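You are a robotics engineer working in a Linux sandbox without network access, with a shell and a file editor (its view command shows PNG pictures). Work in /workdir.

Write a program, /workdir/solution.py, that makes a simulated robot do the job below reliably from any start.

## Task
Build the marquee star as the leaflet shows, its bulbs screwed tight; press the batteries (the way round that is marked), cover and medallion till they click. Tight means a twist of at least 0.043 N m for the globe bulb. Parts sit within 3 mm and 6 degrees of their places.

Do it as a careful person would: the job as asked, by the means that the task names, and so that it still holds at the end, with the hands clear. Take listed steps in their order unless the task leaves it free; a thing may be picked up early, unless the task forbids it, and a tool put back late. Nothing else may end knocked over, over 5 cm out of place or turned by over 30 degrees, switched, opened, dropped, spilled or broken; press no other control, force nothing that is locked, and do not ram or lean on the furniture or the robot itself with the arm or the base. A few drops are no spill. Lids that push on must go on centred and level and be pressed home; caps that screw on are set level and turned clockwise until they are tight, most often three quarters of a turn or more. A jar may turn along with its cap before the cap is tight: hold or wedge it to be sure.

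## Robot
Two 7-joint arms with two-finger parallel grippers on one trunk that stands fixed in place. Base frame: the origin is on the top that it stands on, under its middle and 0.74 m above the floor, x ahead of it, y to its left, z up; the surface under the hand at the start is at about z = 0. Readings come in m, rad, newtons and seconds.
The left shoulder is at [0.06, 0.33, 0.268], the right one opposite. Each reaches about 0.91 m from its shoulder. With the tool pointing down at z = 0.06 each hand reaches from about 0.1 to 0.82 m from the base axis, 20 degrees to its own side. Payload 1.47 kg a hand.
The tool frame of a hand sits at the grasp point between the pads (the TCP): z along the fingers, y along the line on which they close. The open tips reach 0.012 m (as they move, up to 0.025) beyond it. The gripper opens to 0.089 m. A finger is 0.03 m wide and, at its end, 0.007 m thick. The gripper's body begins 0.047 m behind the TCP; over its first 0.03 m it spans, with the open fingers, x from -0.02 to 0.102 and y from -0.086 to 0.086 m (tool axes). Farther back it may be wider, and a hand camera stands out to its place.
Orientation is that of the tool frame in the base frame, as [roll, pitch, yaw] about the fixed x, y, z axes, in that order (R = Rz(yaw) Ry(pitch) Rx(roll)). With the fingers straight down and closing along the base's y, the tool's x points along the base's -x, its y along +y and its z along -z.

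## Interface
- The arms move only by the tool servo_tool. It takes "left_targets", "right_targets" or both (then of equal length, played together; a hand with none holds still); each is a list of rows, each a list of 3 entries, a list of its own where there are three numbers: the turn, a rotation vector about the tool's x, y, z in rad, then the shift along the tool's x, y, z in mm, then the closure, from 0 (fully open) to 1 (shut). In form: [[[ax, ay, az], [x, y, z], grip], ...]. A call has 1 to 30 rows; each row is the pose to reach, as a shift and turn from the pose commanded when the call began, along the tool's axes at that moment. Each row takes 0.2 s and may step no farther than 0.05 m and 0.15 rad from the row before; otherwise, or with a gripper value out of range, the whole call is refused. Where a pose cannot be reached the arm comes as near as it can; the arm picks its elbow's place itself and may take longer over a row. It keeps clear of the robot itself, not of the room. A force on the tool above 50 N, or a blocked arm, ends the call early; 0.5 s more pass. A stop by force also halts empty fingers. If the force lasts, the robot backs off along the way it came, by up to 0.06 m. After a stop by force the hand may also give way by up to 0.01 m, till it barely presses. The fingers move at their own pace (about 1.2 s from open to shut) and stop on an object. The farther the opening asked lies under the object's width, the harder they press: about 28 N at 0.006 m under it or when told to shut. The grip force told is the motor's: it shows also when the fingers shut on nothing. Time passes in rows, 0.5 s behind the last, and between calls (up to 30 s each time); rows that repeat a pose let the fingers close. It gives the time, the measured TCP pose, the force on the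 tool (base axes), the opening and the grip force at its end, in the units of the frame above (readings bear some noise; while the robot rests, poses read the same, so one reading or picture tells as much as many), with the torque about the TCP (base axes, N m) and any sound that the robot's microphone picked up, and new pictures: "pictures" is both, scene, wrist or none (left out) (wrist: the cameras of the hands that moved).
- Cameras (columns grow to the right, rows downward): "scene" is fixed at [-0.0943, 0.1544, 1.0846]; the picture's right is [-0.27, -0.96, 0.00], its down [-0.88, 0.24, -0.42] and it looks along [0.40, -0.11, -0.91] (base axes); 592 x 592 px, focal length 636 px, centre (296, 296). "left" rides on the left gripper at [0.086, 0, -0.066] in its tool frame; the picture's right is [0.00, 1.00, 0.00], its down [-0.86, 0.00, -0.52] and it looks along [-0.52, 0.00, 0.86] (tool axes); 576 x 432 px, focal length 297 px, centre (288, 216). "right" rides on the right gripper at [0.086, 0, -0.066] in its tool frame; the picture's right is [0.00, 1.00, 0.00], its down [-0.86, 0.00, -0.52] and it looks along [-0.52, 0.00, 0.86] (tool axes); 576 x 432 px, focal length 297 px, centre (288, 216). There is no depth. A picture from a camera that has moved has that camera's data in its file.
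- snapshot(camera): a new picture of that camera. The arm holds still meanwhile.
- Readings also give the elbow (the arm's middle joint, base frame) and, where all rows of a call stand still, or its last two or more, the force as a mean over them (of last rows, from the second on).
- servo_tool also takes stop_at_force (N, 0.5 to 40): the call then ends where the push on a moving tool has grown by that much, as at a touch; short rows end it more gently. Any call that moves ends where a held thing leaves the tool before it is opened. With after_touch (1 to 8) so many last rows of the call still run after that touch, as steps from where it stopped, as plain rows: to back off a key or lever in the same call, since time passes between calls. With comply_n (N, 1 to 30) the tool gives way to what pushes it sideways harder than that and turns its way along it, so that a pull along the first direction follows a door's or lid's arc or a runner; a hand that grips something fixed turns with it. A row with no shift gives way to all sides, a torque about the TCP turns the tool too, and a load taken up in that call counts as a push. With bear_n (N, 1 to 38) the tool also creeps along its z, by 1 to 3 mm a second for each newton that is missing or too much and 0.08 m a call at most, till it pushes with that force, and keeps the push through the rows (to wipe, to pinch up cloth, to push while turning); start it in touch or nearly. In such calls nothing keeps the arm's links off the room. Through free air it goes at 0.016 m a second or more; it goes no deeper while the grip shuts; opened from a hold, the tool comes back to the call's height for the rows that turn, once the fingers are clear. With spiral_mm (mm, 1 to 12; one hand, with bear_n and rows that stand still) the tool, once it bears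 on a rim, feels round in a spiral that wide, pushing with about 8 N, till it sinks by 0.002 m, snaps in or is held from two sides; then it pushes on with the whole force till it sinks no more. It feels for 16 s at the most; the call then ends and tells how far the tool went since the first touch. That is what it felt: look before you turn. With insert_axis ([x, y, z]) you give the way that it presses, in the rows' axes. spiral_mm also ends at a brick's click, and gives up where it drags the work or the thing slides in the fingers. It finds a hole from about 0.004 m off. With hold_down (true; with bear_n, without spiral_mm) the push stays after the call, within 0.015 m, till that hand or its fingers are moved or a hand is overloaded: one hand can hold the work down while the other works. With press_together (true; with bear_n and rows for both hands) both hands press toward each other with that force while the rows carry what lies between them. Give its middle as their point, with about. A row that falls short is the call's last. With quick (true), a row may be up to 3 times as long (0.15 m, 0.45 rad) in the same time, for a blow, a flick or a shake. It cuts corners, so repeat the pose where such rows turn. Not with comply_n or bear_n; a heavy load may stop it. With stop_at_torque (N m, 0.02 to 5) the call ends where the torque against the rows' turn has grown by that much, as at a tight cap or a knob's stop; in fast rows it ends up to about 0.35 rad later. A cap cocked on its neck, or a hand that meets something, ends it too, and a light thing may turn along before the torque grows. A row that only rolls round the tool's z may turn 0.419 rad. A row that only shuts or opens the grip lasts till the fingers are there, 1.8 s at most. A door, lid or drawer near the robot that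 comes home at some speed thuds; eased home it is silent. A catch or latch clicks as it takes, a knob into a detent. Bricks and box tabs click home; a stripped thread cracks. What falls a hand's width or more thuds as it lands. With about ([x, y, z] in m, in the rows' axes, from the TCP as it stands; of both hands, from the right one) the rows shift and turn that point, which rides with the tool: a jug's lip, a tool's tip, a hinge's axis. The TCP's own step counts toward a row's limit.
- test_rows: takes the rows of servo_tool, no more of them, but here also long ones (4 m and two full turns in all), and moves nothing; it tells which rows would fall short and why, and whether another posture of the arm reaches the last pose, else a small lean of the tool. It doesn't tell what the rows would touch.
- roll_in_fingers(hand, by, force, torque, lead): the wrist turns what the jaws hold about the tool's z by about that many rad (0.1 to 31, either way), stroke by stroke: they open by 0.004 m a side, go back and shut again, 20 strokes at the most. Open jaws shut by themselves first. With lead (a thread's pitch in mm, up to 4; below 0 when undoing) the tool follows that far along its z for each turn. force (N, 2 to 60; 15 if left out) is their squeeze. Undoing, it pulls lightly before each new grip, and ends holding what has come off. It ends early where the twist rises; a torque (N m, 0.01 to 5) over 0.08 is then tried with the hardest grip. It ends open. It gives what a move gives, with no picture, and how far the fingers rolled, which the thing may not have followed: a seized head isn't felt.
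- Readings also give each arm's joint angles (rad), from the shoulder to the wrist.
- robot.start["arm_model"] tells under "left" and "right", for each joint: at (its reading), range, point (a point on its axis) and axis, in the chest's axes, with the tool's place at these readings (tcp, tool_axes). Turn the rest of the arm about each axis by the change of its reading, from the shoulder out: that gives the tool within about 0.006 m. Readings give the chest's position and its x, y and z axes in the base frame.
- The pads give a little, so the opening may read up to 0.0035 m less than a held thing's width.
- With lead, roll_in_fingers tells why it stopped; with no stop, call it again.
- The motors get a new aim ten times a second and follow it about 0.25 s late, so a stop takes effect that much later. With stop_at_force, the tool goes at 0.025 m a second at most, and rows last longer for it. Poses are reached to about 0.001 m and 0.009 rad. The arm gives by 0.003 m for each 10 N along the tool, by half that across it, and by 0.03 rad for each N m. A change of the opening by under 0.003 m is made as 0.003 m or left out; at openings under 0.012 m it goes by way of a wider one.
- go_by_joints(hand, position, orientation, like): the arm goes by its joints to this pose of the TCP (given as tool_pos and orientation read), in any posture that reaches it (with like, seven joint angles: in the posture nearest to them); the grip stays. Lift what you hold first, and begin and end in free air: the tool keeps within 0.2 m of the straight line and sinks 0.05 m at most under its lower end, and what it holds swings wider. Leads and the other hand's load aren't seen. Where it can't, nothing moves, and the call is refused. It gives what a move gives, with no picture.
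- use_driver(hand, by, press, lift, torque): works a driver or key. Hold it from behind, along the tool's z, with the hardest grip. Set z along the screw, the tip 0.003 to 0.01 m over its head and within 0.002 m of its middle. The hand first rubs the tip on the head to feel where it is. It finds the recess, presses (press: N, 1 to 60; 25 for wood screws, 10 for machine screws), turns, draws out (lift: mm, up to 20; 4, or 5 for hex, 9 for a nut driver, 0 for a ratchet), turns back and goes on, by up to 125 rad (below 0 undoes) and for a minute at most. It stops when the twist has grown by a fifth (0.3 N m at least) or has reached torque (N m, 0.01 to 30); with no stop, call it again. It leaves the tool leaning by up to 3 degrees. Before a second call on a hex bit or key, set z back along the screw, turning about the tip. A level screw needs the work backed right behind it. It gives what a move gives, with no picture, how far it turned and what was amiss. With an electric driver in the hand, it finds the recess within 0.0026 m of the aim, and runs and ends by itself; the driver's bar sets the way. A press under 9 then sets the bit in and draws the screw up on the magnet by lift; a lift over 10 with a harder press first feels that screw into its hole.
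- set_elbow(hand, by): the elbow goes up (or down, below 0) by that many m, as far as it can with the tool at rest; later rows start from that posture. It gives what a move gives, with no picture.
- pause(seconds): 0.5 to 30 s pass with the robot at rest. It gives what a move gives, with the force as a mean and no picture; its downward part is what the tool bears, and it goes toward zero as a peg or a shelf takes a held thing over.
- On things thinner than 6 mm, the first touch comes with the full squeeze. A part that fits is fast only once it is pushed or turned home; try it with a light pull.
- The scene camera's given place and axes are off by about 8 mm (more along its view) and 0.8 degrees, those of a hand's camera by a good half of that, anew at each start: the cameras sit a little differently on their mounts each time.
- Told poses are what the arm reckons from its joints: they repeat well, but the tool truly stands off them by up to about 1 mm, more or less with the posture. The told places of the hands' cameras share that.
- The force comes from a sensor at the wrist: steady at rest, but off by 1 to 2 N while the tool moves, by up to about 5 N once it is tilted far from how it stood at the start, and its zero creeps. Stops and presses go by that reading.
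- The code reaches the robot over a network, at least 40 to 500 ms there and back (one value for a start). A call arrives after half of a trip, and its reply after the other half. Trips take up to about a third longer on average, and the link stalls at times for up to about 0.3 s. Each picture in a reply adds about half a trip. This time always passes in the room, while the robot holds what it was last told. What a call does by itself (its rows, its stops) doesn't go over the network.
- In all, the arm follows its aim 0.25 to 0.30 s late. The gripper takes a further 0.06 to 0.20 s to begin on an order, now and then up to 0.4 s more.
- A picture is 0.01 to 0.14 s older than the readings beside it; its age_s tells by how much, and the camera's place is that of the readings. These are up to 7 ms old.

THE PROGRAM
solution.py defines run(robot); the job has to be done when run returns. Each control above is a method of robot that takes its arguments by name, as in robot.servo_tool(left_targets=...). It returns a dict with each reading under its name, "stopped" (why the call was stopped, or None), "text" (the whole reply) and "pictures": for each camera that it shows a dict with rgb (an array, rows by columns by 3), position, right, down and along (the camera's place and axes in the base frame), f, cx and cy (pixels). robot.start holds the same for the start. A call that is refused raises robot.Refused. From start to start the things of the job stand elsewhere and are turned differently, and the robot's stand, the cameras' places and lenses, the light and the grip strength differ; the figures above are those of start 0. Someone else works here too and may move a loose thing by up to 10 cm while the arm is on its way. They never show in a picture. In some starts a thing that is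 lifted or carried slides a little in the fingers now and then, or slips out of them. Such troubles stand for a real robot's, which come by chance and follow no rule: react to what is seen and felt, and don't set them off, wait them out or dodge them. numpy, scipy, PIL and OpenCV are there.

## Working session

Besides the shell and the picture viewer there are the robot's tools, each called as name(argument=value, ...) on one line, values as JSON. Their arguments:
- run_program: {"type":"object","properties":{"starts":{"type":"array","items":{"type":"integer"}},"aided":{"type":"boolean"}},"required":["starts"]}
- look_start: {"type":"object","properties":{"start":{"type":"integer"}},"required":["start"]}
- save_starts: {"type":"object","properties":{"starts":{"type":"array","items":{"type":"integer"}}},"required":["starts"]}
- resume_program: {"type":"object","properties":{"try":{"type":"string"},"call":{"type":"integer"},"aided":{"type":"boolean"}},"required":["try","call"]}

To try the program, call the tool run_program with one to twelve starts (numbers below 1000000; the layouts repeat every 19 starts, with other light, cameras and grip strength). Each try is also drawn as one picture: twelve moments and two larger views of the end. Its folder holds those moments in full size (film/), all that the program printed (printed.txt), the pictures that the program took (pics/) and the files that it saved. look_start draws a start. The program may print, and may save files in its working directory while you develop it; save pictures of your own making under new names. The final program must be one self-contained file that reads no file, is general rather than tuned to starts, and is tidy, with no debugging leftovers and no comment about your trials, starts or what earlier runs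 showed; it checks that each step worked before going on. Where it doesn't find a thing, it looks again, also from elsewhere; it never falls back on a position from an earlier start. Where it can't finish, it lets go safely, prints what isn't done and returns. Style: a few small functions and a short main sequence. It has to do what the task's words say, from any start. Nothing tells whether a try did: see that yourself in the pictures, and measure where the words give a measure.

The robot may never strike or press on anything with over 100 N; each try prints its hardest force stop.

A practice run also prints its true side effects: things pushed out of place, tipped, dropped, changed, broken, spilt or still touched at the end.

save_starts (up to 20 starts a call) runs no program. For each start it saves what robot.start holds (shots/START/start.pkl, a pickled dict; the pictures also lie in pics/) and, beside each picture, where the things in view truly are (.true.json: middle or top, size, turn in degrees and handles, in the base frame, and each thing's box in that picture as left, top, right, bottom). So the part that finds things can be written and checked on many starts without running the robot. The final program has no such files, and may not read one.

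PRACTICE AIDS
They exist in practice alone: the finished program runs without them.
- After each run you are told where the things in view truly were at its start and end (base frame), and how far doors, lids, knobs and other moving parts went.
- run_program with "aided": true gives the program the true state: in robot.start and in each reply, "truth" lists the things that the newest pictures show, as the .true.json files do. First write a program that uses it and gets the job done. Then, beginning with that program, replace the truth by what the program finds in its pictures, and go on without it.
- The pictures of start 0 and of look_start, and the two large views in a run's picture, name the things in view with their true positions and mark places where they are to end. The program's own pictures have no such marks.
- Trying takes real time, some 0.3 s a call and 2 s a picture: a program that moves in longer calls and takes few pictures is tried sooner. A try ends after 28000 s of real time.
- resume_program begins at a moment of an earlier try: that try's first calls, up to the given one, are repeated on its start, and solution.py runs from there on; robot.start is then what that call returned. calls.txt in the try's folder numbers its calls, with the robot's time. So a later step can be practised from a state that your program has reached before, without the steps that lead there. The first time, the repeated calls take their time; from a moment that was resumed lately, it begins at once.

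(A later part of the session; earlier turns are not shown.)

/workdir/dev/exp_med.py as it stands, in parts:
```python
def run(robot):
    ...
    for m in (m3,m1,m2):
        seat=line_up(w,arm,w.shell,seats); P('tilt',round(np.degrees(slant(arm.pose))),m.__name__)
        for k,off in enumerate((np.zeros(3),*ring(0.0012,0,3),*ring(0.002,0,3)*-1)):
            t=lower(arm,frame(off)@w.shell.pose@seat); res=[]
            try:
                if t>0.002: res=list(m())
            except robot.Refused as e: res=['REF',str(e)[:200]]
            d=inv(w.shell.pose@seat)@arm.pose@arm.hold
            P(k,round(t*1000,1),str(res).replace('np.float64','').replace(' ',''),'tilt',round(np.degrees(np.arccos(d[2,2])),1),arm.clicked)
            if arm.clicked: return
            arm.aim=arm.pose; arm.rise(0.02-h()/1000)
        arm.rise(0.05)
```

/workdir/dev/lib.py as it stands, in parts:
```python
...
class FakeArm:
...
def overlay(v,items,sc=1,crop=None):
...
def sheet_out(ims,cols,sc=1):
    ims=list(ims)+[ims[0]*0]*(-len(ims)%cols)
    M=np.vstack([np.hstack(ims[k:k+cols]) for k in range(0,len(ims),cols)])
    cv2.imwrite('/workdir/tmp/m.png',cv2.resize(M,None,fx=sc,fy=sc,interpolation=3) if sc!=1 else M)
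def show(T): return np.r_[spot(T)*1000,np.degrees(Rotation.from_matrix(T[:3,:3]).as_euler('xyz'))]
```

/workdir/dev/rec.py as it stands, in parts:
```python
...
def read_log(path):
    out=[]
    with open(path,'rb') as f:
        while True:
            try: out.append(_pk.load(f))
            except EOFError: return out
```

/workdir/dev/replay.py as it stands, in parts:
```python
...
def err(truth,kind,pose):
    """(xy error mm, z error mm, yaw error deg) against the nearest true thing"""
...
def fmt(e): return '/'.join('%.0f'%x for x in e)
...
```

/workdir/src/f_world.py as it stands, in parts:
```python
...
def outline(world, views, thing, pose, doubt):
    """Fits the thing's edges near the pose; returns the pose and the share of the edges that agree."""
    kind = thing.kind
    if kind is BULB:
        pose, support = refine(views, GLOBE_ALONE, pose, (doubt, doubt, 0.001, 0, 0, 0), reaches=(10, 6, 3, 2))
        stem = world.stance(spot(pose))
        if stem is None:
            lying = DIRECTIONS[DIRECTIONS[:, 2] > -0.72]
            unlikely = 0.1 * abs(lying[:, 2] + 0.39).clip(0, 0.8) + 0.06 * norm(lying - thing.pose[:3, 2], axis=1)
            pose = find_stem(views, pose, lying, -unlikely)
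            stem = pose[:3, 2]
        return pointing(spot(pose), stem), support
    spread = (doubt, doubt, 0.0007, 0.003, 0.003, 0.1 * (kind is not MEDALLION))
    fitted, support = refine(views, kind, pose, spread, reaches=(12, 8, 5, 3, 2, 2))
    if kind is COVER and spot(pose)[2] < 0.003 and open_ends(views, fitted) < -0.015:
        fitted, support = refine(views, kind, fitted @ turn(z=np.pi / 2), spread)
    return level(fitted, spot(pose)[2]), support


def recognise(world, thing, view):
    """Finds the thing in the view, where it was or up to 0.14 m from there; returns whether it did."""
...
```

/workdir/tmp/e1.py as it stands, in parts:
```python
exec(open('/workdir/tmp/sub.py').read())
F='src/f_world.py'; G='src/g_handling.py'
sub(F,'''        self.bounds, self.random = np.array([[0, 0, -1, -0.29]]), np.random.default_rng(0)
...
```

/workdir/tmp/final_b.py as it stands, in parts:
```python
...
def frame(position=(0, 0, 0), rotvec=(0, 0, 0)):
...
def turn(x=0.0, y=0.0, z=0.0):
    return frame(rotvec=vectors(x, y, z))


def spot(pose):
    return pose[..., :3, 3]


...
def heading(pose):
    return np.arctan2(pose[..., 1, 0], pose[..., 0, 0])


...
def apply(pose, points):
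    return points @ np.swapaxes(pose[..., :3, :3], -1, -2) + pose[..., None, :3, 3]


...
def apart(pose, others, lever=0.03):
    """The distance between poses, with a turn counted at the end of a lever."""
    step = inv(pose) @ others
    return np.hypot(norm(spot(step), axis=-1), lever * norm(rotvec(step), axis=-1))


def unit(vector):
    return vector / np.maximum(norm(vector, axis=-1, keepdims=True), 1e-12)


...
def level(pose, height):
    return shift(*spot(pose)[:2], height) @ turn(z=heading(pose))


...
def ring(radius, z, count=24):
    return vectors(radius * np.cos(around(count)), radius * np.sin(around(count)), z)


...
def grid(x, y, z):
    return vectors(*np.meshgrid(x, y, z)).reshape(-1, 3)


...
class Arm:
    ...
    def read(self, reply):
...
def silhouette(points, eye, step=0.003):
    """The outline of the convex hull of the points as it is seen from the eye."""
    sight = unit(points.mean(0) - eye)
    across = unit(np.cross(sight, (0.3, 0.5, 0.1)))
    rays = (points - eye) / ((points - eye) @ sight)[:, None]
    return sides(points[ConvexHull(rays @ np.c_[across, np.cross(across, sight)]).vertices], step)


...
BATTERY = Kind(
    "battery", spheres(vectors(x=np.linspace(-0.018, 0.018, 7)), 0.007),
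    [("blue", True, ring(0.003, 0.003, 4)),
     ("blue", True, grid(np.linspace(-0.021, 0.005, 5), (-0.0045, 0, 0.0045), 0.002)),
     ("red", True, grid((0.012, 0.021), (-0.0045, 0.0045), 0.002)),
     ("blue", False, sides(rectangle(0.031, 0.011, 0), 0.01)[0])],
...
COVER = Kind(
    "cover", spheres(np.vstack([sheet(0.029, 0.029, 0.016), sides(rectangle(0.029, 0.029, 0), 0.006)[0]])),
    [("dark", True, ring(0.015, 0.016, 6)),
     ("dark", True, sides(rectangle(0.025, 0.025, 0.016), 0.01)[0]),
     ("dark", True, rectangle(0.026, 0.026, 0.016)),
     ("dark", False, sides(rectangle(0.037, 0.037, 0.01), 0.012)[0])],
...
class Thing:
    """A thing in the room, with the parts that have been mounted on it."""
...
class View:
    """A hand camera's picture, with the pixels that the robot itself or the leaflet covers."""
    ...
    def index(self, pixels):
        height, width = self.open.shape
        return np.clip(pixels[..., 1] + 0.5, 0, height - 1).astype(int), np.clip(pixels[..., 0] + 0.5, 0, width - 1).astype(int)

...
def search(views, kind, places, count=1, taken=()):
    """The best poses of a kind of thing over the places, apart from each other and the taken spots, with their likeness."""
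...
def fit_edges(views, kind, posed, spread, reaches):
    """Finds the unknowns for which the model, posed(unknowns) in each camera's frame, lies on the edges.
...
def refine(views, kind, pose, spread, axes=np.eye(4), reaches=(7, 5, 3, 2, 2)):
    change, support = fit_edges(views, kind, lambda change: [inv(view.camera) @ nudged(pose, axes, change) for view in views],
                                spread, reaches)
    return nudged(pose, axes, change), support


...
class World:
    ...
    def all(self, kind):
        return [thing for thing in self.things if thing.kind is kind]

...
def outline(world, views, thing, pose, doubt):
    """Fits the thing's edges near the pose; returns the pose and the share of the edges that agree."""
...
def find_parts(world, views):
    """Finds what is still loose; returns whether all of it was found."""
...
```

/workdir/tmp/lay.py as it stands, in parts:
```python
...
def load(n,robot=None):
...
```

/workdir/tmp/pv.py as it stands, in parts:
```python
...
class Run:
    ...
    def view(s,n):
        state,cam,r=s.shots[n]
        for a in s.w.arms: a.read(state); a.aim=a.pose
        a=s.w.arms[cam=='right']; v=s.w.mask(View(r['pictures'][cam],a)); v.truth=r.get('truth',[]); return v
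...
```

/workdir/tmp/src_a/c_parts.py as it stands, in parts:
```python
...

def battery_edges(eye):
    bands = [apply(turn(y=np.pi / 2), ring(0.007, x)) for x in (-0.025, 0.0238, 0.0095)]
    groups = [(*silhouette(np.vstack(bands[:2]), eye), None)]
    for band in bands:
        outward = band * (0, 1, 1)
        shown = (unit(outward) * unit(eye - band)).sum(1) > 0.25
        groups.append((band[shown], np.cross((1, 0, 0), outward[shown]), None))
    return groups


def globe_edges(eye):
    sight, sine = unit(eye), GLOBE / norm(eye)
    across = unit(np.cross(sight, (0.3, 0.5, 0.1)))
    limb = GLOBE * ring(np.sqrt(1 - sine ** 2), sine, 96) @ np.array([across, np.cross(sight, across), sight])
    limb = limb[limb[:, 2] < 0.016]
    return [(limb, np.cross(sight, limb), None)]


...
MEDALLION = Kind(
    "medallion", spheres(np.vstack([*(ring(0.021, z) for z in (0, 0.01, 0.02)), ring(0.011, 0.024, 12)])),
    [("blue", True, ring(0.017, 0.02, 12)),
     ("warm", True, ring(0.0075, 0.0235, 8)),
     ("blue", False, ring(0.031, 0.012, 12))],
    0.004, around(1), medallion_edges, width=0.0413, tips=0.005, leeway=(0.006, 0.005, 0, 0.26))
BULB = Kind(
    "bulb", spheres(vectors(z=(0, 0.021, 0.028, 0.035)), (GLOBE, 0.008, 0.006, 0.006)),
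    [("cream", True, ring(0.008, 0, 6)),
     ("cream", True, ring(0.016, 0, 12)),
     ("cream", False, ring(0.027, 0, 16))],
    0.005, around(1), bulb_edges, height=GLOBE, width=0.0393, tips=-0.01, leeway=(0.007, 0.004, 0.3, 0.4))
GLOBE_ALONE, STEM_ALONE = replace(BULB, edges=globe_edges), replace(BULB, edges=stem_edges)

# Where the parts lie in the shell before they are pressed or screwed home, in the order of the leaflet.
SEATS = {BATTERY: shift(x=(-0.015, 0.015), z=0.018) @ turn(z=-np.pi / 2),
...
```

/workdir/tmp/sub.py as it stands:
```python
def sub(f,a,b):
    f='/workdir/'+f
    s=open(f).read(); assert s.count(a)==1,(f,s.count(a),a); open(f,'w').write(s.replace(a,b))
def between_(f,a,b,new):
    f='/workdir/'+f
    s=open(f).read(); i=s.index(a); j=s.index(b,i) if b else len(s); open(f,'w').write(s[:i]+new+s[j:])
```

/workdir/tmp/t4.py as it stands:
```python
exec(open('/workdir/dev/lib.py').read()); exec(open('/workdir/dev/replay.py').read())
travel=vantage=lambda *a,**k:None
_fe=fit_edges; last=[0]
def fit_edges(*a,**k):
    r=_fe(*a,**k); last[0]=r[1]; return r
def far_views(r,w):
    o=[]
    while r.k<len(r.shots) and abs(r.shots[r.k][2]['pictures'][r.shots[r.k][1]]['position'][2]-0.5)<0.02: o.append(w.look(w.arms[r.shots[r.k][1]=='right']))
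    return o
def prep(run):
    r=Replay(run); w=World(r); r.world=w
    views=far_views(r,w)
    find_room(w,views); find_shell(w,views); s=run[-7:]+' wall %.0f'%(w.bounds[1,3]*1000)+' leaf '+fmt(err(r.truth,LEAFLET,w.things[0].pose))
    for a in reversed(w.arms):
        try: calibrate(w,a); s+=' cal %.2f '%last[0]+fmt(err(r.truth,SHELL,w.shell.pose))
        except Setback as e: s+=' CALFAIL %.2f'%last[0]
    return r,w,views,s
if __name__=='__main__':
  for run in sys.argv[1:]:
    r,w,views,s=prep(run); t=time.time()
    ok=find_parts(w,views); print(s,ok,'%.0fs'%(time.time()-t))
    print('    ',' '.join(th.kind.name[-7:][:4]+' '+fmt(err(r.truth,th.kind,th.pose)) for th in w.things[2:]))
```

View /workdir/tmp/m.png

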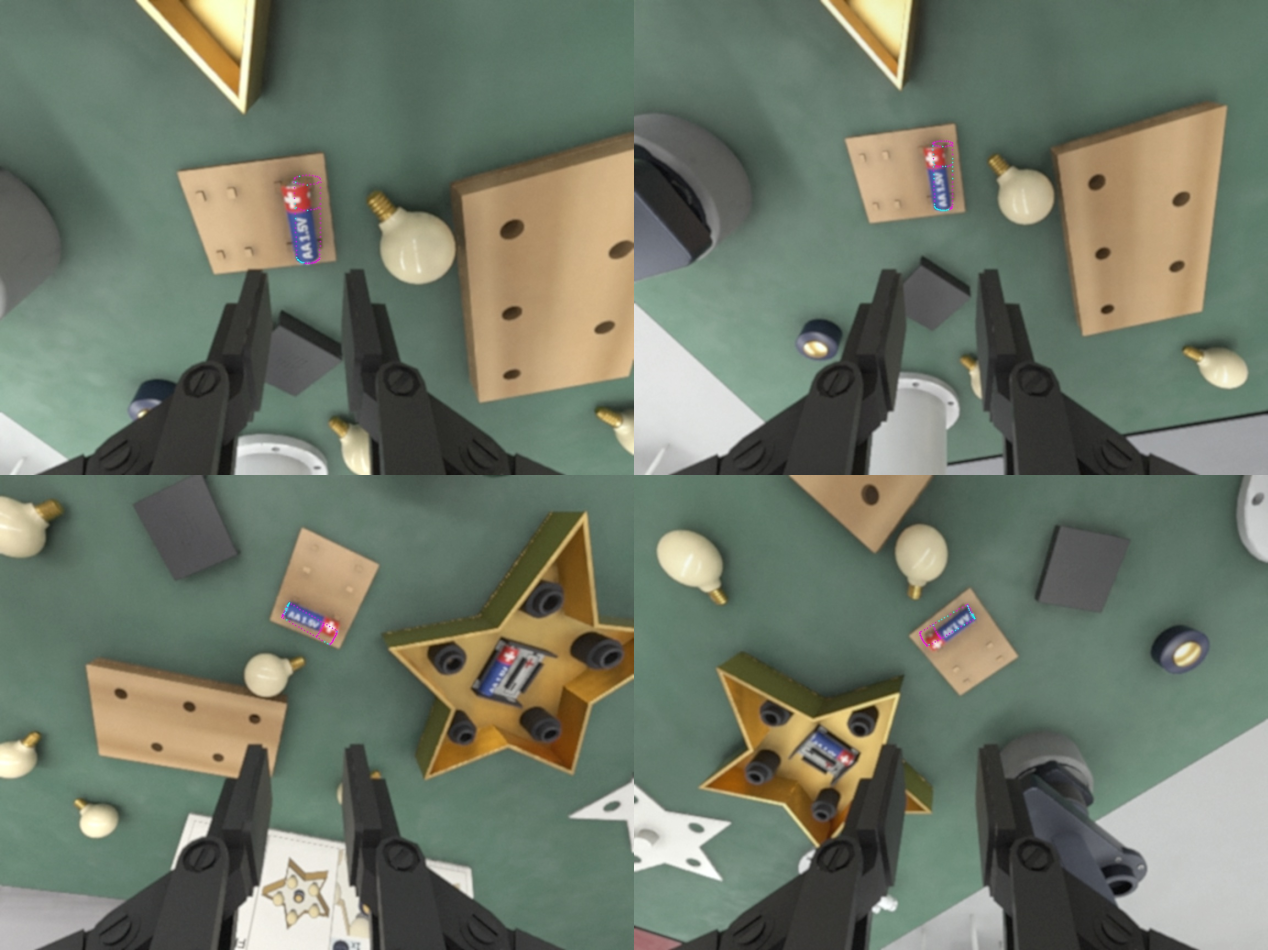

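```bash
cd /workdir && export OMP_NUM_THREADS=1 OPENBLAS_NUM_THREADS=1; cat dev/rec.py; cat tmp/pv.py; cat > tmp/x6.py <<'EOF'
exec(open('/workdir/dev/lib.py').read())
L=read_log('runs/025_start102/log.pkl'); n=0; out=[]
for name,kw,rep in L[1:]:
    if isinstance(rep,str): continue
    if name=='servo_tool' and kw.get('bear_n')==3:
        h='left' if 'left_targets' in kw else 'right'
        if 1120<rep['time']<1230: out.append('%.0f:%.2f/z%.1f/r%.2f'%(rep['time'],rep[h+'_wrist_torque'][2],rep[h+'_tool_pos'][2]*1000,kw[h+'_targets'][-1][0][2]))
print(' '.join(out))
EOF
python tmp/x6.py; grep -h "see battery" runs/025_*/dev.txt runs/021_*/dev.txt | awk '{print $5, $7}' | sort | uniq -c | awk '{printf "%s %s:%s  ",$2,$3,$1}'
```

```text
import pickle as _pk, time as _tm
class Recorder:
    """dev only: logs every call and reply"""
    def __init__(s,robot):
        s._r=robot; s.start=robot.start; s.Refused=robot.Refused; s.n=0; s.f=open('log.pkl','wb'); s.t0=_tm.time(); s.wait=0
        _pk.dump(('start',{},robot.start),s.f)
    def __getattr__(s,name):
        fn=getattr(s._r,name)
        def call(**kw):
            t=_tm.time()
            try: r=fn(**kw)
            except s.Refused as e:
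                _pk.dump((name,kw,str(e)),s.f); s.f.flush(); raise
            s.wait+=_tm.time()-t; s.n+=1
            _pk.dump((name,kw,r),s.f); s.f.flush()
            return r
        return call
def read_log(path):
    out=[]
    with open(path,'rb') as f:
        while True:
            try: out.append(_pk.load(f))
            except EOFError: return out
# helper: calibrated views at given calls
exec(open('/workdir/tmp/t4.py').read().split("if __name__")[0])
import os
class Run:
    def __init__(s,run):
        s.run='/workdir/runs/'+run; s.L=read_log(s.run+'/log.pkl'); s.shots={}; s.states={}; n=0; state=s.L[0][2]
        for name,kw,r in s.L[1:]:
            if isinstance(r,str): continue
            n+=1
            if 'left_tool_pos' in r: state=r
            s.states[n]=state
            if name=='snapshot': s.shots[n]=(state,kw['camera'],r)
        f=s.run+'/cal.pkl'
        if not os.path.exists(f):
            r,w,views,_=prep(s.run); pickle.dump(([a.mount for a in w.arms],w.table,w.bounds,w.covered,w.things[0].pose,w.shell.pose),open(f,'wb'))
        mounts,table,bounds,covered,leaf,shell=pickle.load(open(f,'rb'))
        class R: start=s.L[0][2]
        s.w=w=World(R); w.table,w.bounds,w.covered=table,bounds,covered; w.shell=Thing(SHELL,shell); w.things=[Thing(LEAFLET,leaf),w.shell]
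        for a,m in zip(w.arms,mounts): a.mount=m; a.doubt=0.001
    def view(s,n):
        state,cam,r=s.shots[n]
        for a in s.w.arms: a.read(state); a.aim=a.pose
        a=s.w.arms[cam=='right']; v=s.w.mask(View(r['pictures'][cam],a)); v.truth=r.get('truth',[]); return v
def true_of(v,name): return [t for t in v.truth if t['name']==NAMES[name]]
1128:-0.04/z81.4/r1.54 1139:-0.05/z79.1/r2.66 1152:-0.03/z79.0/r2.66 1153:-0.02/z78.9/r0.28 1165:-0.04/z77.6/r2.66 1177:-0.03/z79.0/r2.66 1178:-0.03/z78.9/r0.28 1190:-0.04/z78.7/r2.66 1200:-0.04/z77.7/r1.54 1202:-0.04/z77.6/r0.14 1203:-0.03/z77.6/r0.14 1204:-0.03/z77.5/r0.14 1205:-0.03/z77.5/r0.14 1206:-0.03/z77.4/r0.14 1208:-0.03/z77.3/r0.14 1209:-0.04/z77.3/r0.14 1210:-0.03/z77.2/r0.14 1211:-0.03/z77.2/r0.14 1220:-0.04/z79.8/r0.14 1221:-0.01/z79.7/r0.14 1222:0.02/z79.6/r0.14 1223:0.03/z79.6/r0.04 1224:0.04/z79.6/r0.04 1226:0.04/z79.6/r0.04 1227:0.03/z79.6/r0.04 1228:0.06/z79.6/r0.04
False 0.11:3  False 0.12:3  False 0.13:2  False 0.16:1  False 0.17:1  False 0.18:3  False 0.19:1  False 0.20:1  False 0.23:2  False 0.24:1  False 0.25:1  False 0.29:2  False 0.30:1  False 0.31:1  False 0.35:2  False 0.36:1  False 0.40:1  False 0.43:1  False 0.45:1  False 0.51:1  False 0.53:1  False 0.57:1  False 0.75:1  True 0.51:1  True 0.53:1  True 0.55:1  True 0.57:5  True 0.58:1  True 0.59:2  True 0.60:6  True 0.61:4  True 0.63:3  True 0.64:3  True 0.65:2  True 0.66:5  True 0.67:1  True 0.68:1  True 0.69:1  True 0.70:5  True 0.71:3  True 0.72:2  True 0.73:6  True 0.74:2  True 0.76:4  True 0.77:7  True 0.78:5  True 0.79:2  True 0.80:4  True 0.81:5  True 0.82:4  True 0.83:3  True 0.84:5  True 0.85:2  True 0.86:3  True 0.87:2  True 0.88:3  True 0.89:3  True 0.90:5  True 0.94:1  True 0.95:1  
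```

```bash
cd /workdir && export OMP_NUM_THREADS=1 OPENBLAS_NUM_THREADS=1; cat > tmp/bt0.py <<'EOF'
exec(open('/workdir/tmp/pv.py').read())
import re
out=[]
for run in sorted(glob.glob('runs/025_*')+glob.glob('runs/021_*'))[int(sys.argv[1])::2]:
    R=Run(run[5:]); seq=[]; rest=None; bats=[]
    for l in open(run+'/dev.txt'):
        if ' parts ' in l: m=re.search(r'battery rest (\S+) (\S+)',l)
        if 'see battery' in l:
            n=int(l.split()[0]); v=[float(x) for x in re.search(r'\[(.*?)\]',l)[1].split()]
            seq.append((n,l.split()[4]=='True',float(l.split()[6]),frame(np.array(v[:3])/1000,(0,0,np.radians(v[5])))))
        if 'gripped' in l and seq:
            for k,(n,ok,sup,p) in enumerate(seq):
                v=R.view(n); v.arm=FakeArm(v.tool,0,v.arm.mount)
                out.append(dict(run=run,n=n,ok=ok,sup=sup,pose=p,final=seq[-1][3],rgb=R.shots[n][2]['pictures'][R.shots[n][1]],arm=FakeArm(v.tool,R.w.arms[R.shots[n][1]=='right'].width,v.arm.mount)))
            seq=[]
    print(run,len(out),flush=True)
pickle.dump(out,open('tmp/bt%s.pkl'%sys.argv[1],'wb'))
EOF
(python tmp/bt0.py 0 > tmp/a.txt 2>&1 & python tmp/bt0.py 1 > tmp/b.txt 2>&1; wait); tail -n2 tmp/a.txt tmp/b.txt
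```

```text
==> tmp/a.txt <==
runs/025_start96 63
runs/025_start98 70

==> tmp/b.txt <==
runs/025_start97 69
runs/025_start99 77
```

```bash
cd /workdir && export OMP_NUM_THREADS=1 OPENBLAS_NUM_THREADS=1; cat > tmp/bt1.py <<'EOF'
exec(open('/workdir/dev/lib.py').read())
D=sum((pickle.load(open('tmp/bt%d.pkl'%k,'rb')) for k in (0,1)),[])
sup=lambda v,p:fit_edges([v],BATTERY,lambda c:[inv(v.camera)@p],[1],(2,))[1]
ims=[]
for d in D:
    if not d['ok'] or d['sup']<0.6:
        v=View(d['rgb'],d['arm']); im=overlay(v,[(BATTERY,d['final'])],2,160).copy()
        cv2.putText(im,'%s %d %s %.2f'%(d['run'].split('start')[1],d['n'],'T' if d['ok'] else 'F',sup(v,d['final'])),(2,12),0,.4,(0,255,255),1); ims.append(im)
print(len(D),len(ims)); sheet_out(ims,8)
EOF
python tmp/bt1.py
```

```text
147 44
```

View /workdir/tmp/m.png

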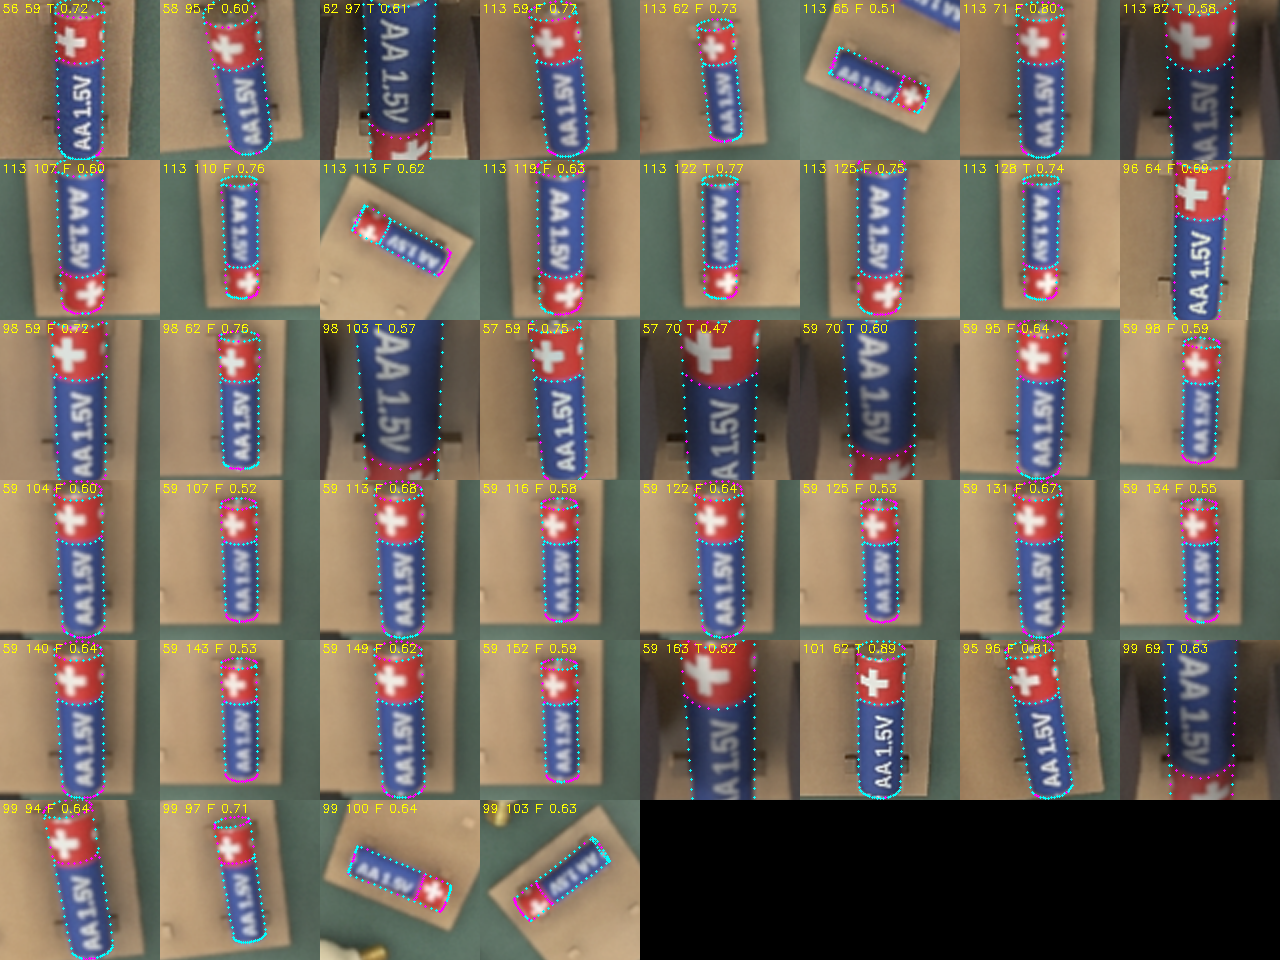

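```bash
cd /workdir && export OMP_NUM_THREADS=1 OPENBLAS_NUM_THREADS=1; cat > tmp/bt2.py <<'EOF'
exec(open('/workdir/dev/lib.py').read())
np.set_printoptions(precision=2)
D=sum((pickle.load(open('tmp/bt%d.pkl'%k,'rb')) for k in (0,1)),[])
D=[d for d in D if apart(d['pose'],d['final'])<0.012]
for d in D: d['v']=View(d['rgb'],d['arm'])
def mk(wb,wr,wband):
    def edges(eye):
        bands = [apply(turn(y=np.pi / 2), ring(0.007, x)) for x in (-0.025, 0.0238, 0.0095)]
        P,A=silhouette(np.vstack(bands[:2]), eye); red=P[:,0]>0.0095
        groups = [(P[~red],A[~red],wb),(P[red],A[red],wr)]
        for band,w in zip(bands,(None,None,wband)):
            outward = band * (0, 1, 1)
            shown = (unit(outward) * unit(eye - band)).sum(1) > 0.25
            groups.append((band[shown], np.cross((1, 0, 0), outward[shown]), w))
        return groups
    return replace(BATTERY,edges=edges)
A=lambda *x:np.array(x,float)
V={'old':BATTERY,'b':mk(A(-.5,0,1),None,None),'b+r':mk(A(-.5,0,1),A(1,-1,0),None),'b+r+band':mk(A(-.5,0,1),A(1,-1,0),A(1,0,-1)),'b+r-band':mk(A(-.5,0,1),A(1,-1,0),A(-1,0,1)),'b2+r':mk(A(-.8,0,1),A(1,-1,0),None),'b3+r':mk(A(-.3,-.3,1),A(1,-1,0),None)}
for name,K in list(V.items())[int(sys.argv[1])::2]:
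    rng=np.random.default_rng(0); res=[]
    for d in D:
        for k in range(3):
            p=d['final']@frame((*rng.uniform(-.004,.004,2),0),(0,0,rng.uniform(-.13,.13)))
            q,s=refine([d['v']],K,p,(.004,.004,.0007,.003,.003,.1),reaches=(12,8,5,3,2,2)); e=inv(d['final'])@q
            res.append((s,abs(e[0,3])*1000,abs(e[1,3])*1000,abs(np.degrees(heading(e)))))
    r=np.array(res); good=(r[:,1]<2)&(r[:,2]<1)&(r[:,3]<2.5)
    print(name,len(r),'conv %.2f accepted %.2f wrong-accepted %.3f'%(good.mean(),(r[:,0]>=.55).mean(),((r[:,0]>=.55)&~good).mean()),'sup pct',np.percentile(r[good,0],(2,10,50)),'err med',np.median(r[good,1:],0),flush=True)
EOF
(python tmp/bt2.py 0 > tmp/a.txt 2>&1 & python tmp/bt2.py 1 > tmp/b.txt 2>&1; wait); cat tmp/a.txt tmp/b.txt
```

```text
old 423 conv 0.39 accepted 0.45 wrong-accepted 0.064 sup pct [0.58 0.64 0.8 ] err med [0.15 0.05 0.05]
b+r 423 conv 0.88 accepted 0.84 wrong-accepted 0.040 sup pct [0.5  0.56 0.71] err med [0.38 0.14 0.23]
b+r-band 423 conv 0.80 accepted 0.65 wrong-accepted 0.054 sup pct [0.41 0.49 0.61] err med [0.51 0.14 0.26]
b3+r 423 conv 0.90 accepted 0.87 wrong-accepted 0.040 sup pct [0.51 0.58 0.72] err med [0.4  0.13 0.18]bash: 11750 Killed                     python tmp/bt2.py 1 > tmp/b.txt 2>&1
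```

```bash
cd /workdir && export OMP_NUM_THREADS=1 OPENBLAS_NUM_THREADS=1; python - <<'EOF'
s=open('/workdir/tmp/bt2.py').read()
s=s.replace("for d in D: d['v']=View(d['rgb'],d['arm'])","for d in D:\n    d['v']=View(d['rgb'],d['arm']); d['v'].colours=None")
i=s.index("V={'old'"); 
s=s[:i]+'''B3=A(-.3,-.3,1); RG=A(1,-1,0)
def only(wb,wr):
    K=mk(wb,wr,None); return replace(K,edges=lambda eye:K.edges(eye)[:2])
V={'b3':(mk(B3,None,None),0),'b3+r+band':(mk(B3,RG,A(1,0,-1)),0),'b3+r,old':(mk(B3,RG,None),1),'only,old':(only(B3,RG),1),'b3+r+band,old':(mk(B3,RG,A(1,0,-1)),1),'b4':(mk(A(-.15,-.4,1),A(.6,-1,0),A(1,0,-1)),0)}
for name,(K,two) in list(V.items())[int(sys.argv[1])::2]:
    rng=np.random.default_rng(0); res=[]; S=(.004,.004,.0007,.003,.003,.1)
    for d in D:
        for k in range(3):
            p=d['final']@frame((*rng.uniform(-.004,.004,2),0),(0,0,rng.uniform(-.13,.13)))
            q,s=refine([d['v']],K,p,S,reaches=(12,8,5) if two else (12,8,5,3,2,2))
            if two: q,s=refine([d['v']],BATTERY,level(q,spot(p)[2]),S,reaches=(3,2,2))
            e=inv(d['final'])@q
            res.append((s,abs(e[0,3])*1000,abs(e[1,3])*1000,abs(np.degrees(heading(e)))))
    r=np.array(res); good=(r[:,1]<2)&(r[:,2]<1)&(r[:,3]<2.5)
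    print(name,len(r),'conv %.2f accepted %.2f wrong-accepted %.3f'%(good.mean(),(r[:,0]>=.55).mean(),((r[:,0]>=.55)&~good).mean()),'sup pct',np.percentile(r[good,0],(2,10,50)),'err med',np.median(r[good,1:],0),'bad',np.median(r[~good],0),flush=True)
'''
open('/workdir/tmp/bt2.py','w').write(s)
EOF
(python tmp/bt2.py 0 > tmp/a.txt 2>&1 & python tmp/bt2.py 1 > tmp/b.txt 2>&1; wait); cat tmp/a.txt tmp/b.txt
```

```text
b3 423 conv 0.79 accepted 0.81 wrong-accepted 0.035 sup pct [0.56 0.61 0.73] err med [0.38 0.13 0.24] bad [0.45 3.5  0.67 0.68]
b3+r,old 423 conv 0.92 accepted 0.94 wrong-accepted 0.035 sup pct [0.58 0.64 0.77] err med [0.24 0.09 0.09] bad [0.54 4.47 0.18 0.24]
b3+r+band,old 423 conv 0.98 accepted 0.98 wrong-accepted 0.007 sup pct [0.58 0.66 0.77] err med [0.24 0.09 0.09] bad [0.47 2.04 1.03 0.27]
b3+r+band 423 conv 0.96 accepted 0.91 wrong-accepted 0.021 sup pct [0.52 0.6  0.72] err med [0.36 0.11 0.2 ] bad [0.67 1.15 1.63 1.07]
only,old 423 conv 0.84 accepted 0.91 wrong-accepted 0.076 sup pct [0.6  0.69 0.78] err med [0.19 0.07 0.06] bad [0.54 4.7  0.18 0.16]
b4 423 conv 0.95 accepted 0.92 wrong-accepted 0.021 sup pct [0.49 0.59 0.71] err med [0.31 0.12 0.22] bad [0.43 1.11 1.59 1.79]
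```

```bash
cd /workdir && cat > tmp/e2.py <<'EOF'
exec(open('/workdir/tmp/sub.py').read())
C='src/c_parts.py'; F='src/f_world.py'
between_(C,'def battery_edges','def globe_edges','''def battery_edges(eye, blue=None, red=None, seam=None):
    bands = [apply(turn(y=np.pi / 2), ring(0.007, x)) for x in (-0.025, 0.0238, 0.0095)]
    points, along = silhouette(np.vstack(bands[:2]), eye)
    plus = points[:, 0] > 0.0095
    groups = [(points[~plus], along[~plus], blue), (points[plus], along[plus], red)]
    for band, inside in zip(bands, (None, None, seam)):
        outward = band * (0, 1, 1)
        shown = (unit(outward) * unit(eye - band)).sum(1) > 0.25
        groups.append((band[shown], np.cross((1, 0, 0), outward[shown]), inside))
    return groups


def wrapper_edges(eye):
    """The battery's edges by their changes of colour, so that its white lettering does not count."""
    return battery_edges(eye, (-0.3, -0.3, 1), (1, -1, 0), (1, 0, -1))


''')
sub(C,'''GLOBE_ALONE, STEM_ALONE = replace(BULB, edges=globe_edges), replace(BULB, edges=stem_edges)
''','''GLOBE_ALONE, STEM_ALONE = replace(BULB, edges=globe_edges), replace(BULB, edges=stem_edges)
WRAPPER = replace(BATTERY, edges=wrapper_edges)
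''')
sub(F,'''    spread = (doubt, doubt, 0.0007, 0.003, 0.003, 0.1 * (kind is not MEDALLION))
    fitted, support = refine(views, kind, pose, spread, reaches=(12, 8, 5, 3, 2, 2))
''','''    spread, reaches = (doubt, doubt, 0.0007, 0.003, 0.003, 0.1 * (kind is not MEDALLION)), (12, 8, 5, 3, 2, 2)
    if kind is BATTERY:
        pose, reaches = level(refine(views, WRAPPER, pose, spread, reaches=reaches[:3])[0], spot(pose)[2]), reaches[3:]
    fitted, support = refine(views, kind, pose, spread, reaches=reaches)
''')
EOF
python tmp/e2.py; grep -h " see " runs/025_*/dev.txt runs/021_*/dev.txt | sed -E 's/.* see (.*) (True|False) sup.*/\1 \2/' | sort | uniq -c; grep -h " hold " runs/025_*/dev.txt runs/021_*/dev.txt | sed -E 's/.* hold (\w+) sup ([0-9]\.[0-9]).*/\1 \2/' | sort | uniq -c | awk '{printf "%s %s:%s  ",$2,$3,$1}'; echo; grep " see .* False" runs/025_*/dev.txt runs/021_*/dev.txt | grep -v "battery\|holder" | sed 's/runs.//; s/.dev.txt//; s/ moved.*//' | cut -c1-110 | head -70
```

```text
     33 battery False
    114 battery True
      1 bulb False
    604 bulb True
     13 cover False
     98 cover True
     48 face True
     58 holder False
    241 holder True
     48 medallion True
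     16 shell False
    595 shell True
battery 0.7:7  battery 0.8:34  battery 0.9:50  battery 1.0:5  bulb 0.3:11  bulb 0.4:14  bulb 0.5:2  bulb 0.6:1  bulb 0.7:44  bulb 0.8:199  bulb 0.9:273  bulb 1.0:8  cover 0.7:7  cover 0.8:28  cover 0.9:21  cover 1.0:4  face 0.7:8  face 0.8:18  face 0.9:27  face 1.0:1  medallion 0.4:1  medallion 0.5:3  medallion 0.6:12  medallion 0.7:14  medallion 0.8:17  medallion 0.9:5  
025_start100:909 1510   see shell False sup 0.24 [293.  229.3   0.    0.    0.  -18.6]
025_start98:176  249   see shell False sup 0.00 [509.   84.8   0.    0.    0.   13. ]
025_start98:177  249   see shell False sup 0.00 [509.   84.8   0.    0.    0.   13. ]
025_start98:183  254   see shell False sup 0.00 [509.3  84.9   0.    0.    0.   13. ]
025_start98:186  259   see shell False sup 0.00 [509.3  84.9   0.    0.    0.   13. ]
025_start98:799 1312   see shell False sup 0.25 [507.8  82.6   0.    0.    0.    6.7]
025_start99:872 1427   see shell False sup 0.18 [200.7 147.3   0.    0.    0.  -95.2]
021_start58:140  228   see cover False sup 0.46 [ 206.7 -472.8    0.     0.     0.    48.7]
021_start58:146  235   see cover False sup 0.41 [ 206.6 -472.1    0.     0.     0.    48.6]
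021_start58:152  242   see cover False sup 0.36 [ 206.7 -472.2    0.     0.     0.    48.6]
021_start58:158  249   see cover False sup 0.40 [ 206.6 -472.2    0.     0.     0.    48.7]
021_start58:164  256   see cover False sup 0.38 [ 206.7 -472.3    0.     0.     0.    48.6]
021_start58:170  263   see cover False sup 0.36 [ 206.6 -472.4    0.     0.     0.    48.6]
021_start58:176  270   see cover False sup 0.33 [ 206.4 -471.9    0.     0.     0.    48.6]
021_start58:182  277   see cover False sup 0.33 [ 206.7 -472.2    0.     0.     0.    48.6]
021_start58:188  284   see cover False sup 0.33 [ 206.7 -472.4    0.     0.     0.    48.7]
021_start58:194  290   see cover False sup 0.41 [ 206.5 -472.2    0.     0.     0.    48.7]
021_start58:200  297   see cover False sup 0.33 [ 206.6 -472.3    0.     0.     0.    49. ]
021_start58:206  304   see cover False sup 0.35 [ 206.7 -472.2    0.     0.     0.    48.6]
021_start60:169  248   see shell False sup 0.00 [508.1  83.7   0.    0.    0.   12.6]
021_start60:170  248   see shell False sup 0.00 [508.1  83.7   0.    0.    0.   12.6]
021_start60:176  253   see shell False sup 0.00 [508.6  84.4   0.    0.    0.   12.6]
021_start60:179  258   see shell False sup 0.00 [508.6  84.4   0.    0.    0.   12.6]
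021_start60:192  279   see bulb False sup 0.00 [ 273.8 -207.4   18.6  180.    68.8  128.6]
021_start60:827 1306   see shell False sup 0.41 [506.5  86.4   0.    0.    0.    7.5]
021_start61:834 1454   see shell False sup 0.23 [195.9 149.1   0.    0.    0.  -98. ]
021_start62:132  248   see cover False sup 0.00 [ 58.  193.6   0.    0.    0.   77. ]
021_start62:773 1471   see shell False sup 0.09 [298.3 226.1   0.    0.    0.  -23.2]
021_start62:784 1492   see shell False sup 0.19 [298.  226.    0.    0.    0.  -23.2]
021_start72:1103 2303   see shell False sup 0.43 [279.8 220.    0.    0.    0.   -7.1]
```

```bash
cd /workdir && grep -E " hold (bulb|medallion) sup 0\.[345]" runs/025_*/dev.txt runs/021_*/dev.txt | sed 's/runs.//; s/.dev.txt//; s/ err.*//' | cut -c1-110; export OMP_NUM_THREADS=1; python - <<'EOF'
import cv2,numpy as np,glob,re,subprocess
L=subprocess.run(r'grep -E " hold (bulb|medallion) sup 0\.[34]" /workdir/runs/025_*/dev.txt /workdir/runs/021_*/dev.txt',shell=True,capture_output=True,text=True).stdout.strip().split('\n')
seen={}
for l in L:
    d,r=l.split('/dev.txt:'); seen.setdefault(d,int(r.split()[0]))
ims=[]
for d,n in seen.items():
    im=cv2.imread('%s/v%03d_held.jpg'%(d,n))[250:850,276:876]; im=cv2.resize(im,None,fx=.6,fy=.6,interpolation=3); cv2.putText(im,d[-7:]+' %d'%n,(2,14),0,.5,(0,255,255),1); ims.append(im)
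ims+=[ims[0]*0]*(-len(ims)%3)
cv2.imwrite('/workdir/tmp/m.png',np.vstack([np.hstack(ims[k:k+3]) for k in range(0,len(ims),3)]))
EOF
```

```text
025_start100:909 1510   hold medallion sup 0.49 change [ 0.7 -0.1 -2.  -0.  -2.2  0.3]
025_start98:796 1306   hold medallion sup 0.56 change [-1.  -0.   2.5 -0.   2.3  0.3]
025_start98:799 1312   hold medallion sup 0.55 change [-0.3  0.2 -0.2  0.  -0.3 -0.6]
021_start62:773 1471   hold medallion sup 0.53 change [ 0.   0.2 -0.1  1.6  0.6  5. ]
021_start65:297  436   hold bulb sup 0.39 change [ 2.5  0.6 -5.  -2.1 -1.1  1.6]
021_start65:300  443   hold bulb sup 0.31 change [ 0.4  0.  -0.2  2.1  1.1 -1.6]
021_start65:322  481   hold bulb sup 0.39 change [-0.3 -0.1  0.4 -3.2 -2.   2.5]
021_start65:325  488   hold bulb sup 0.31 change [ 0.1  0.1  0.1  3.2  2.  -2.5]
021_start65:347  525   hold bulb sup 0.42 change [-0.3 -0.2 -0.8 -3.1 -2.6  2.4]
021_start65:350  532   hold bulb sup 0.34 change [ 0.1  0.  -0.1  3.1  2.6 -2.4]
021_start65:372  571   hold bulb sup 0.40 change [-0.3  0.4  0.2 -2.5 -1.5  1.9]
021_start65:375  577   hold bulb sup 0.33 change [ 0.6 -0.2 -0.   2.5  1.5 -1.9]
021_start65:398  618   hold bulb sup 0.41 change [-0.2 -0.1 -0.1 -3.  -2.4  2.3]
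021_start65:401  623   hold bulb sup 0.38 change [ 0.8  0.1  0.3  0.  -0.  -0. ]
021_start65:423  662   hold bulb sup 0.47 change [-0.6 -0.  -0.4 -2.5 12.1  1. ]
021_start65:426  665   hold bulb sup 0.41 change [-0.8 -1.4  1.   3.9 -7.1 -2.8]
021_start65:429  670   hold bulb sup 0.40 change [ 0.8  1.  -1.  -0.9 -5.   1. ]
021_start65:451  704   hold bulb sup 0.35 change [ 0.6 -0.4 -0.4 -0.2 -0.   0.2]
021_start65:454  711   hold bulb sup 0.39 change [-0.9  0.2  0.7 -0.5 -0.   0.3]
021_start65:476  749   hold bulb sup 0.38 change [ 0.6 -0.1 -0.7  0.8  0.  -0.5]
021_start65:479  755   hold bulb sup 0.39 change [-1.1 -0.1  0.8 -0.  -0.   0. ]
021_start65:690 1091   hold bulb sup 0.51 change [ 0.7  0.4  0.1  1.8 -0.  -1. ]
021_start65:693 1095   hold bulb sup 0.49 change [-0.3 -0.2  0.2 -1.8  0.   1. ]
021_start65:715 1132   hold bulb sup 0.54 change [ 0.1  0.4 -0.2  1.7 -0.  -0.9]
021_start65:718 1136   hold bulb sup 0.48 change [-0.1 -0.4 -0.2 -1.7  0.   0.9]
021_start65:740 1171   hold bulb sup 0.49 change [ 1.2  0.2 -0.8 -1.6 -0.2  0.9]
021_start65:743 1176   hold bulb sup 0.44 change [ 0.5  0.1 -0.2  1.6  0.2 -0.9]
021_start65:765 1211   hold bulb sup 0.46 change [-0.5 -0.3 -1.3  2.2  0.3 -1.3]
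021_start65:768 1218   hold bulb sup 0.48 change [ 0.1  0.2  0.1 -2.2 -0.3  1.3]
021_start65:791 1257   hold bulb sup 0.49 change [ 0.7 -0.5 -0.8  0.  -0.  -0. ]
021_start65:794 1261   hold bulb sup 0.49 change [-0.1 -0.   0.1 -0.   0.   0. ]
```

View /workdir/tmp/m.png

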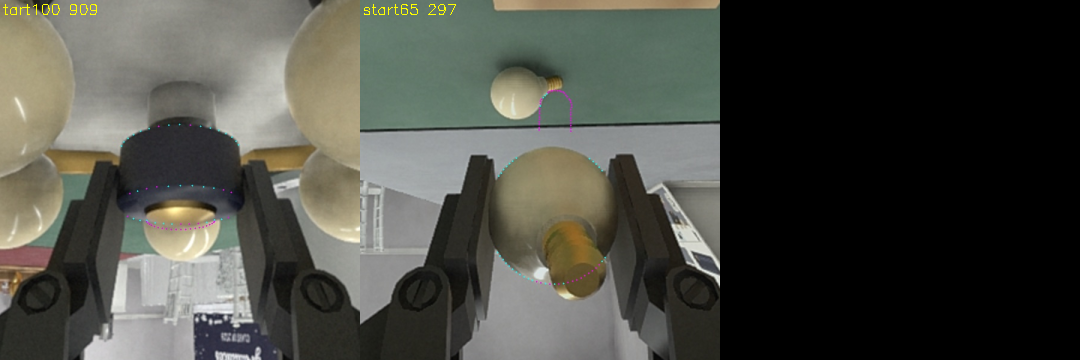

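```bash
cd /workdir && export OMP_NUM_THREADS=1 OPENBLAS_NUM_THREADS=1; cat > tmp/bt3.py <<'EOF'
exec(open('/workdir/dev/lib.py').read())
np.set_printoptions(precision=2)
D=sum((pickle.load(open('tmp/bt%d.pkl'%k,'rb')) for k in (0,1)),[]); res=[]
for d in D:
    if apart(d['pose'],d['final'])>0.012: continue
    q,s=outline(None,[View(d['rgb'],d['arm'])],Thing(BATTERY,d['pose']),d['pose'],0.004); e=inv(d['final'])@q
    res.append((s,abs(e[0,3])*1000,abs(e[1,3])*1000,abs(np.degrees(heading(e)))))
    if s<0.58 or res[-1][1]>2 or res[-1][2]>1: print(d['run'],d['n'],d['ok'],np.array(res[-1]))
r=np.array(res); print(len(r),(r[:,0]>=.55).mean(),np.percentile(r,(5,50,95),axis=0))
EOF
cat > tmp/x7.py <<'EOF'
exec(open('/workdir/tmp/t4.py').read().split("if __name__")[0])
for run in sorted(glob.glob('runs/019_*'))[::2]+['runs/025_start99','runs/025_start113','runs/021_start59','runs/021_start62']:
    r,w,views,s=prep(run); ok=find_parts(w,views)
    print(run,ok,[(fmt(err(r.truth,BATTERY,t.pose)),show(t.pose)[[0,1,5]],round(outline(w,views,t,t.pose,.003)[1],2)) for t in w.all(BATTERY)],flush=True)
EOF
(python tmp/bt3.py > tmp/a.txt 2>&1 & python tmp/x7.py > tmp/b.txt 2>&1; wait); cat tmp/a.txt tmp/b.txt | sed 's/np.float64//g; s/array//g'
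```

```text
runs/021_start58 69 True [0.42 1.5  0.03 0.28]
runs/021_start58 101 True [0.58 1.17 0.07 0.05]
runs/021_start60 89 True [0.55 0.44 0.1  0.04]
runs/025_start113 65 False [0.57 0.8  1.03 0.16]
runs/025_start113 116 True [0.58 0.45 0.7  0.13]
runs/025_start113 119 False [0.41 1.4  2.12 8.21]
runs/025_start113 122 True [0.5  4.48 6.17 9.13]
runs/025_start113 125 False [0.45 2.3  9.48 0.13]
runs/025_start113 128 True [ 0.5   4.57  4.39 12.6 ]
runs/025_start96 64 False [0.48 0.49 6.39 6.08]
runs/025_start98 98 True [0.54 0.56 0.11 0.12]
runs/021_start57 95 True [0.58 0.29 0.28 0.13]
runs/021_start59 95 False [ 0.51  0.84  7.13 10.03]
runs/021_start59 101 True [ 0.52  8.77  3.28 12.61]
runs/021_start59 104 False [0.37 5.29 9.7  0.22]
runs/021_start59 107 False [ 0.42 14.27  5.48 12.76]
runs/021_start59 119 True [ 0.56  9.    3.21 12.58]
runs/021_start59 122 False [0.48 1.09 9.87 0.19]
runs/021_start59 125 False [ 0.43 13.79  5.75 13.88]
runs/021_start59 128 True [ 0.52  8.99  3.33 12.78]
runs/021_start59 131 False [0.48 1.18 9.76 0.29]
runs/021_start59 134 False [ 0.38 13.93  5.79 13.49]
runs/021_start59 137 True [ 0.55  8.94  2.91 12.15]
runs/021_start59 140 False [ 0.29  4.52  6.95 11.31]
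runs/021_start59 143 False [ 0.43 15.43  2.38  5.21]
runs/021_start59 155 True [ 0.57  9.12  3.35 12.32]
141 0.8652482269503546 [[ 0.43  0.02  0.    0.01]
 [ 0.76  0.34  0.1   0.11]
 [ 0.9   8.94  6.17 12.32]]
runs/019_start35 True [('0/-11/-3', ([ 218.4,  -35.3, -102.8]), (0.72)), ('1/0/-1', ([263.9, -43.6,  78.9]), (0.7))]
runs/019_start37 True [('2/0/-0', ([ 144.6, -100.3,  -94. ]), (0.71)), ('2/0/0', ([ 190.8, -103.2,   86.3]), (0.6))]
runs/019_start39 True [('1/-12/-0', ([ 265.6, -353.1,   91.7]), (0.72)), ('1/0/0', ([ 219.3, -355.2,  -87.9]), (0.71))]
runs/019_start42 True [('1/0/-1', ([ 145.6,  -43.6, -100.9]), (0.68)), ('2/0/-1', ([191.3, -51.5,  79.2]), (0.65))]
runs/019_start49 True [('1/0/1', ([ 115.9,   20.9, -107.3]), (0.73)), ('1/0/1', ([159.9,   7.3,  72.7]), (0.7))]
runs/019_start51 True [('1/0/-0', ([ 168.4,   39.7, -111.1]), (0.78)), ('1/0/0', ([211.5,  23.1,  69.3]), (0.75))]
runs/025_start99 True [('nan/nan/nan', ([ 146.3,  -45. , -101. ]), (0.74)), ('nan/nan/nan', ([191.5, -52.8,  80. ]), (0.71))]
runs/025_start113 True [('nan/nan/nan', ([146.4, -97.3, -93.3]), (0.74)), ('nan/nan/nan', ([ 192.3, -100.3,   86.5]), (0.78))]
runs/021_start59 True [('nan/nan/nan', ([177.1,  25.5, -81.2]), (0.62)), ('nan/nan/nan', ([223.1,  32.8,  99.4]), (0.66))]
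runs/021_start62 True [('nan/nan/nan', ([175.8, -23.3, -56. ]), (0.63)), ('nan/nan/nan', ([213.9,   2. , 123.5]), (0.52))]
```

```bash
cd /workdir && export OMP_NUM_THREADS=1 OPENBLAS_NUM_THREADS=1; cat > tmp/e3.py <<'EOF'
exec(open('/workdir/tmp/sub.py').read())
F='src/f_world.py'
between_(F,'    spread, reaches = (doubt','    if kind is COVER and','''    spread = (doubt, doubt, 0.0007, 0.003, 0.003, 0.1 * (kind is not MEDALLION))
    fitted, support = refine(views, kind, pose, spread, reaches=(12, 8, 5, 3, 2, 2))
    if kind is BATTERY:
        rough = level(refine(views, WRAPPER, pose, spread, reaches=(12, 8, 5))[0], spot(pose)[2])
        fitted, support = max((fitted, support), refine(views, kind, rough, spread, reaches=(3, 2, 2)), key=lambda fit: fit[1])
''')
EOF
python tmp/e3.py; cat > tmp/bt3.py <<'EOF'
exec(open('/workdir/dev/lib.py').read())
np.set_printoptions(precision=2)
D=pickle.load(open('tmp/bt%s.pkl'%sys.argv[1],'rb')); res=[]; rng=np.random.default_rng(1)
class W:
    def places(s,kind,c,r): return grid(c[0]+np.arange(-.035,.035,.003),c[1]+np.arange(-.035,.035,.003),c[2])
    def taken(s,*a): return np.array([[9,9,9.]])
for d in D:
    if apart(d['pose'],d['final'])>0.02: continue
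    v=View(d['rgb'],d['arm'])
    for p in (d['pose'],d['final']@frame((*rng.uniform(-.004,.004,2),0),(0,0,rng.uniform(-.13,.13)))):
        t=Thing(BATTERY,p); ok=recognise(W(),t,v); e=inv(d['final'])@t.pose
        res.append((ok,abs(e[0,3])*1000,abs(e[1,3])*1000,abs(np.degrees(heading(e)))))
        if not ok or res[-1][1]>2 or res[-1][2]>1.2: print(d['run'],d['n'],d['ok'],np.array(res[-1]))
r=np.array(res); print(len(r),r[:,0].mean(),np.percentile(r,(50,95),axis=0))
EOF
(python tmp/bt3.py 0 > tmp/a.txt 2>&1 & python tmp/bt3.py 1 > tmp/b.txt 2>&1; wait); cat tmp/a.txt tmp/b.txt
```

```text
runs/025_start113 116 True [1.   0.19 6.66 0.53]
runs/025_start113 116 True [1.   6.16 0.74 0.01]
140 1.0 [[1.   0.26 0.09 0.06]
 [1.   0.99 0.68 0.34]]
runs/021_start59 101 True [1.   8.74 8.   0.41]
runs/021_start59 104 False [0.   8.73 8.   0.4 ]
runs/021_start59 110 True [1.   9.12 7.83 0.28]
runs/021_start59 119 True [1.   8.94 7.78 0.24]
runs/021_start59 122 False [0.   8.96 7.83 0.2 ]
runs/021_start59 125 False [1.   2.58 0.08 0.16]
runs/021_start59 128 True [1.   8.93 7.93 0.4 ]
runs/021_start59 137 True [1.   8.93 7.78 0.26]
runs/021_start59 140 False [0.   8.98 7.74 0.3 ]
runs/021_start59 146 True [1.   9.23 7.94 0.28]
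runs/021_start59 155 True [1.   8.97 7.85 0.23]
154 0.9805194805194806 [[1.   0.24 0.09 0.13]
 [1.   8.8  7.78 0.84]]
```

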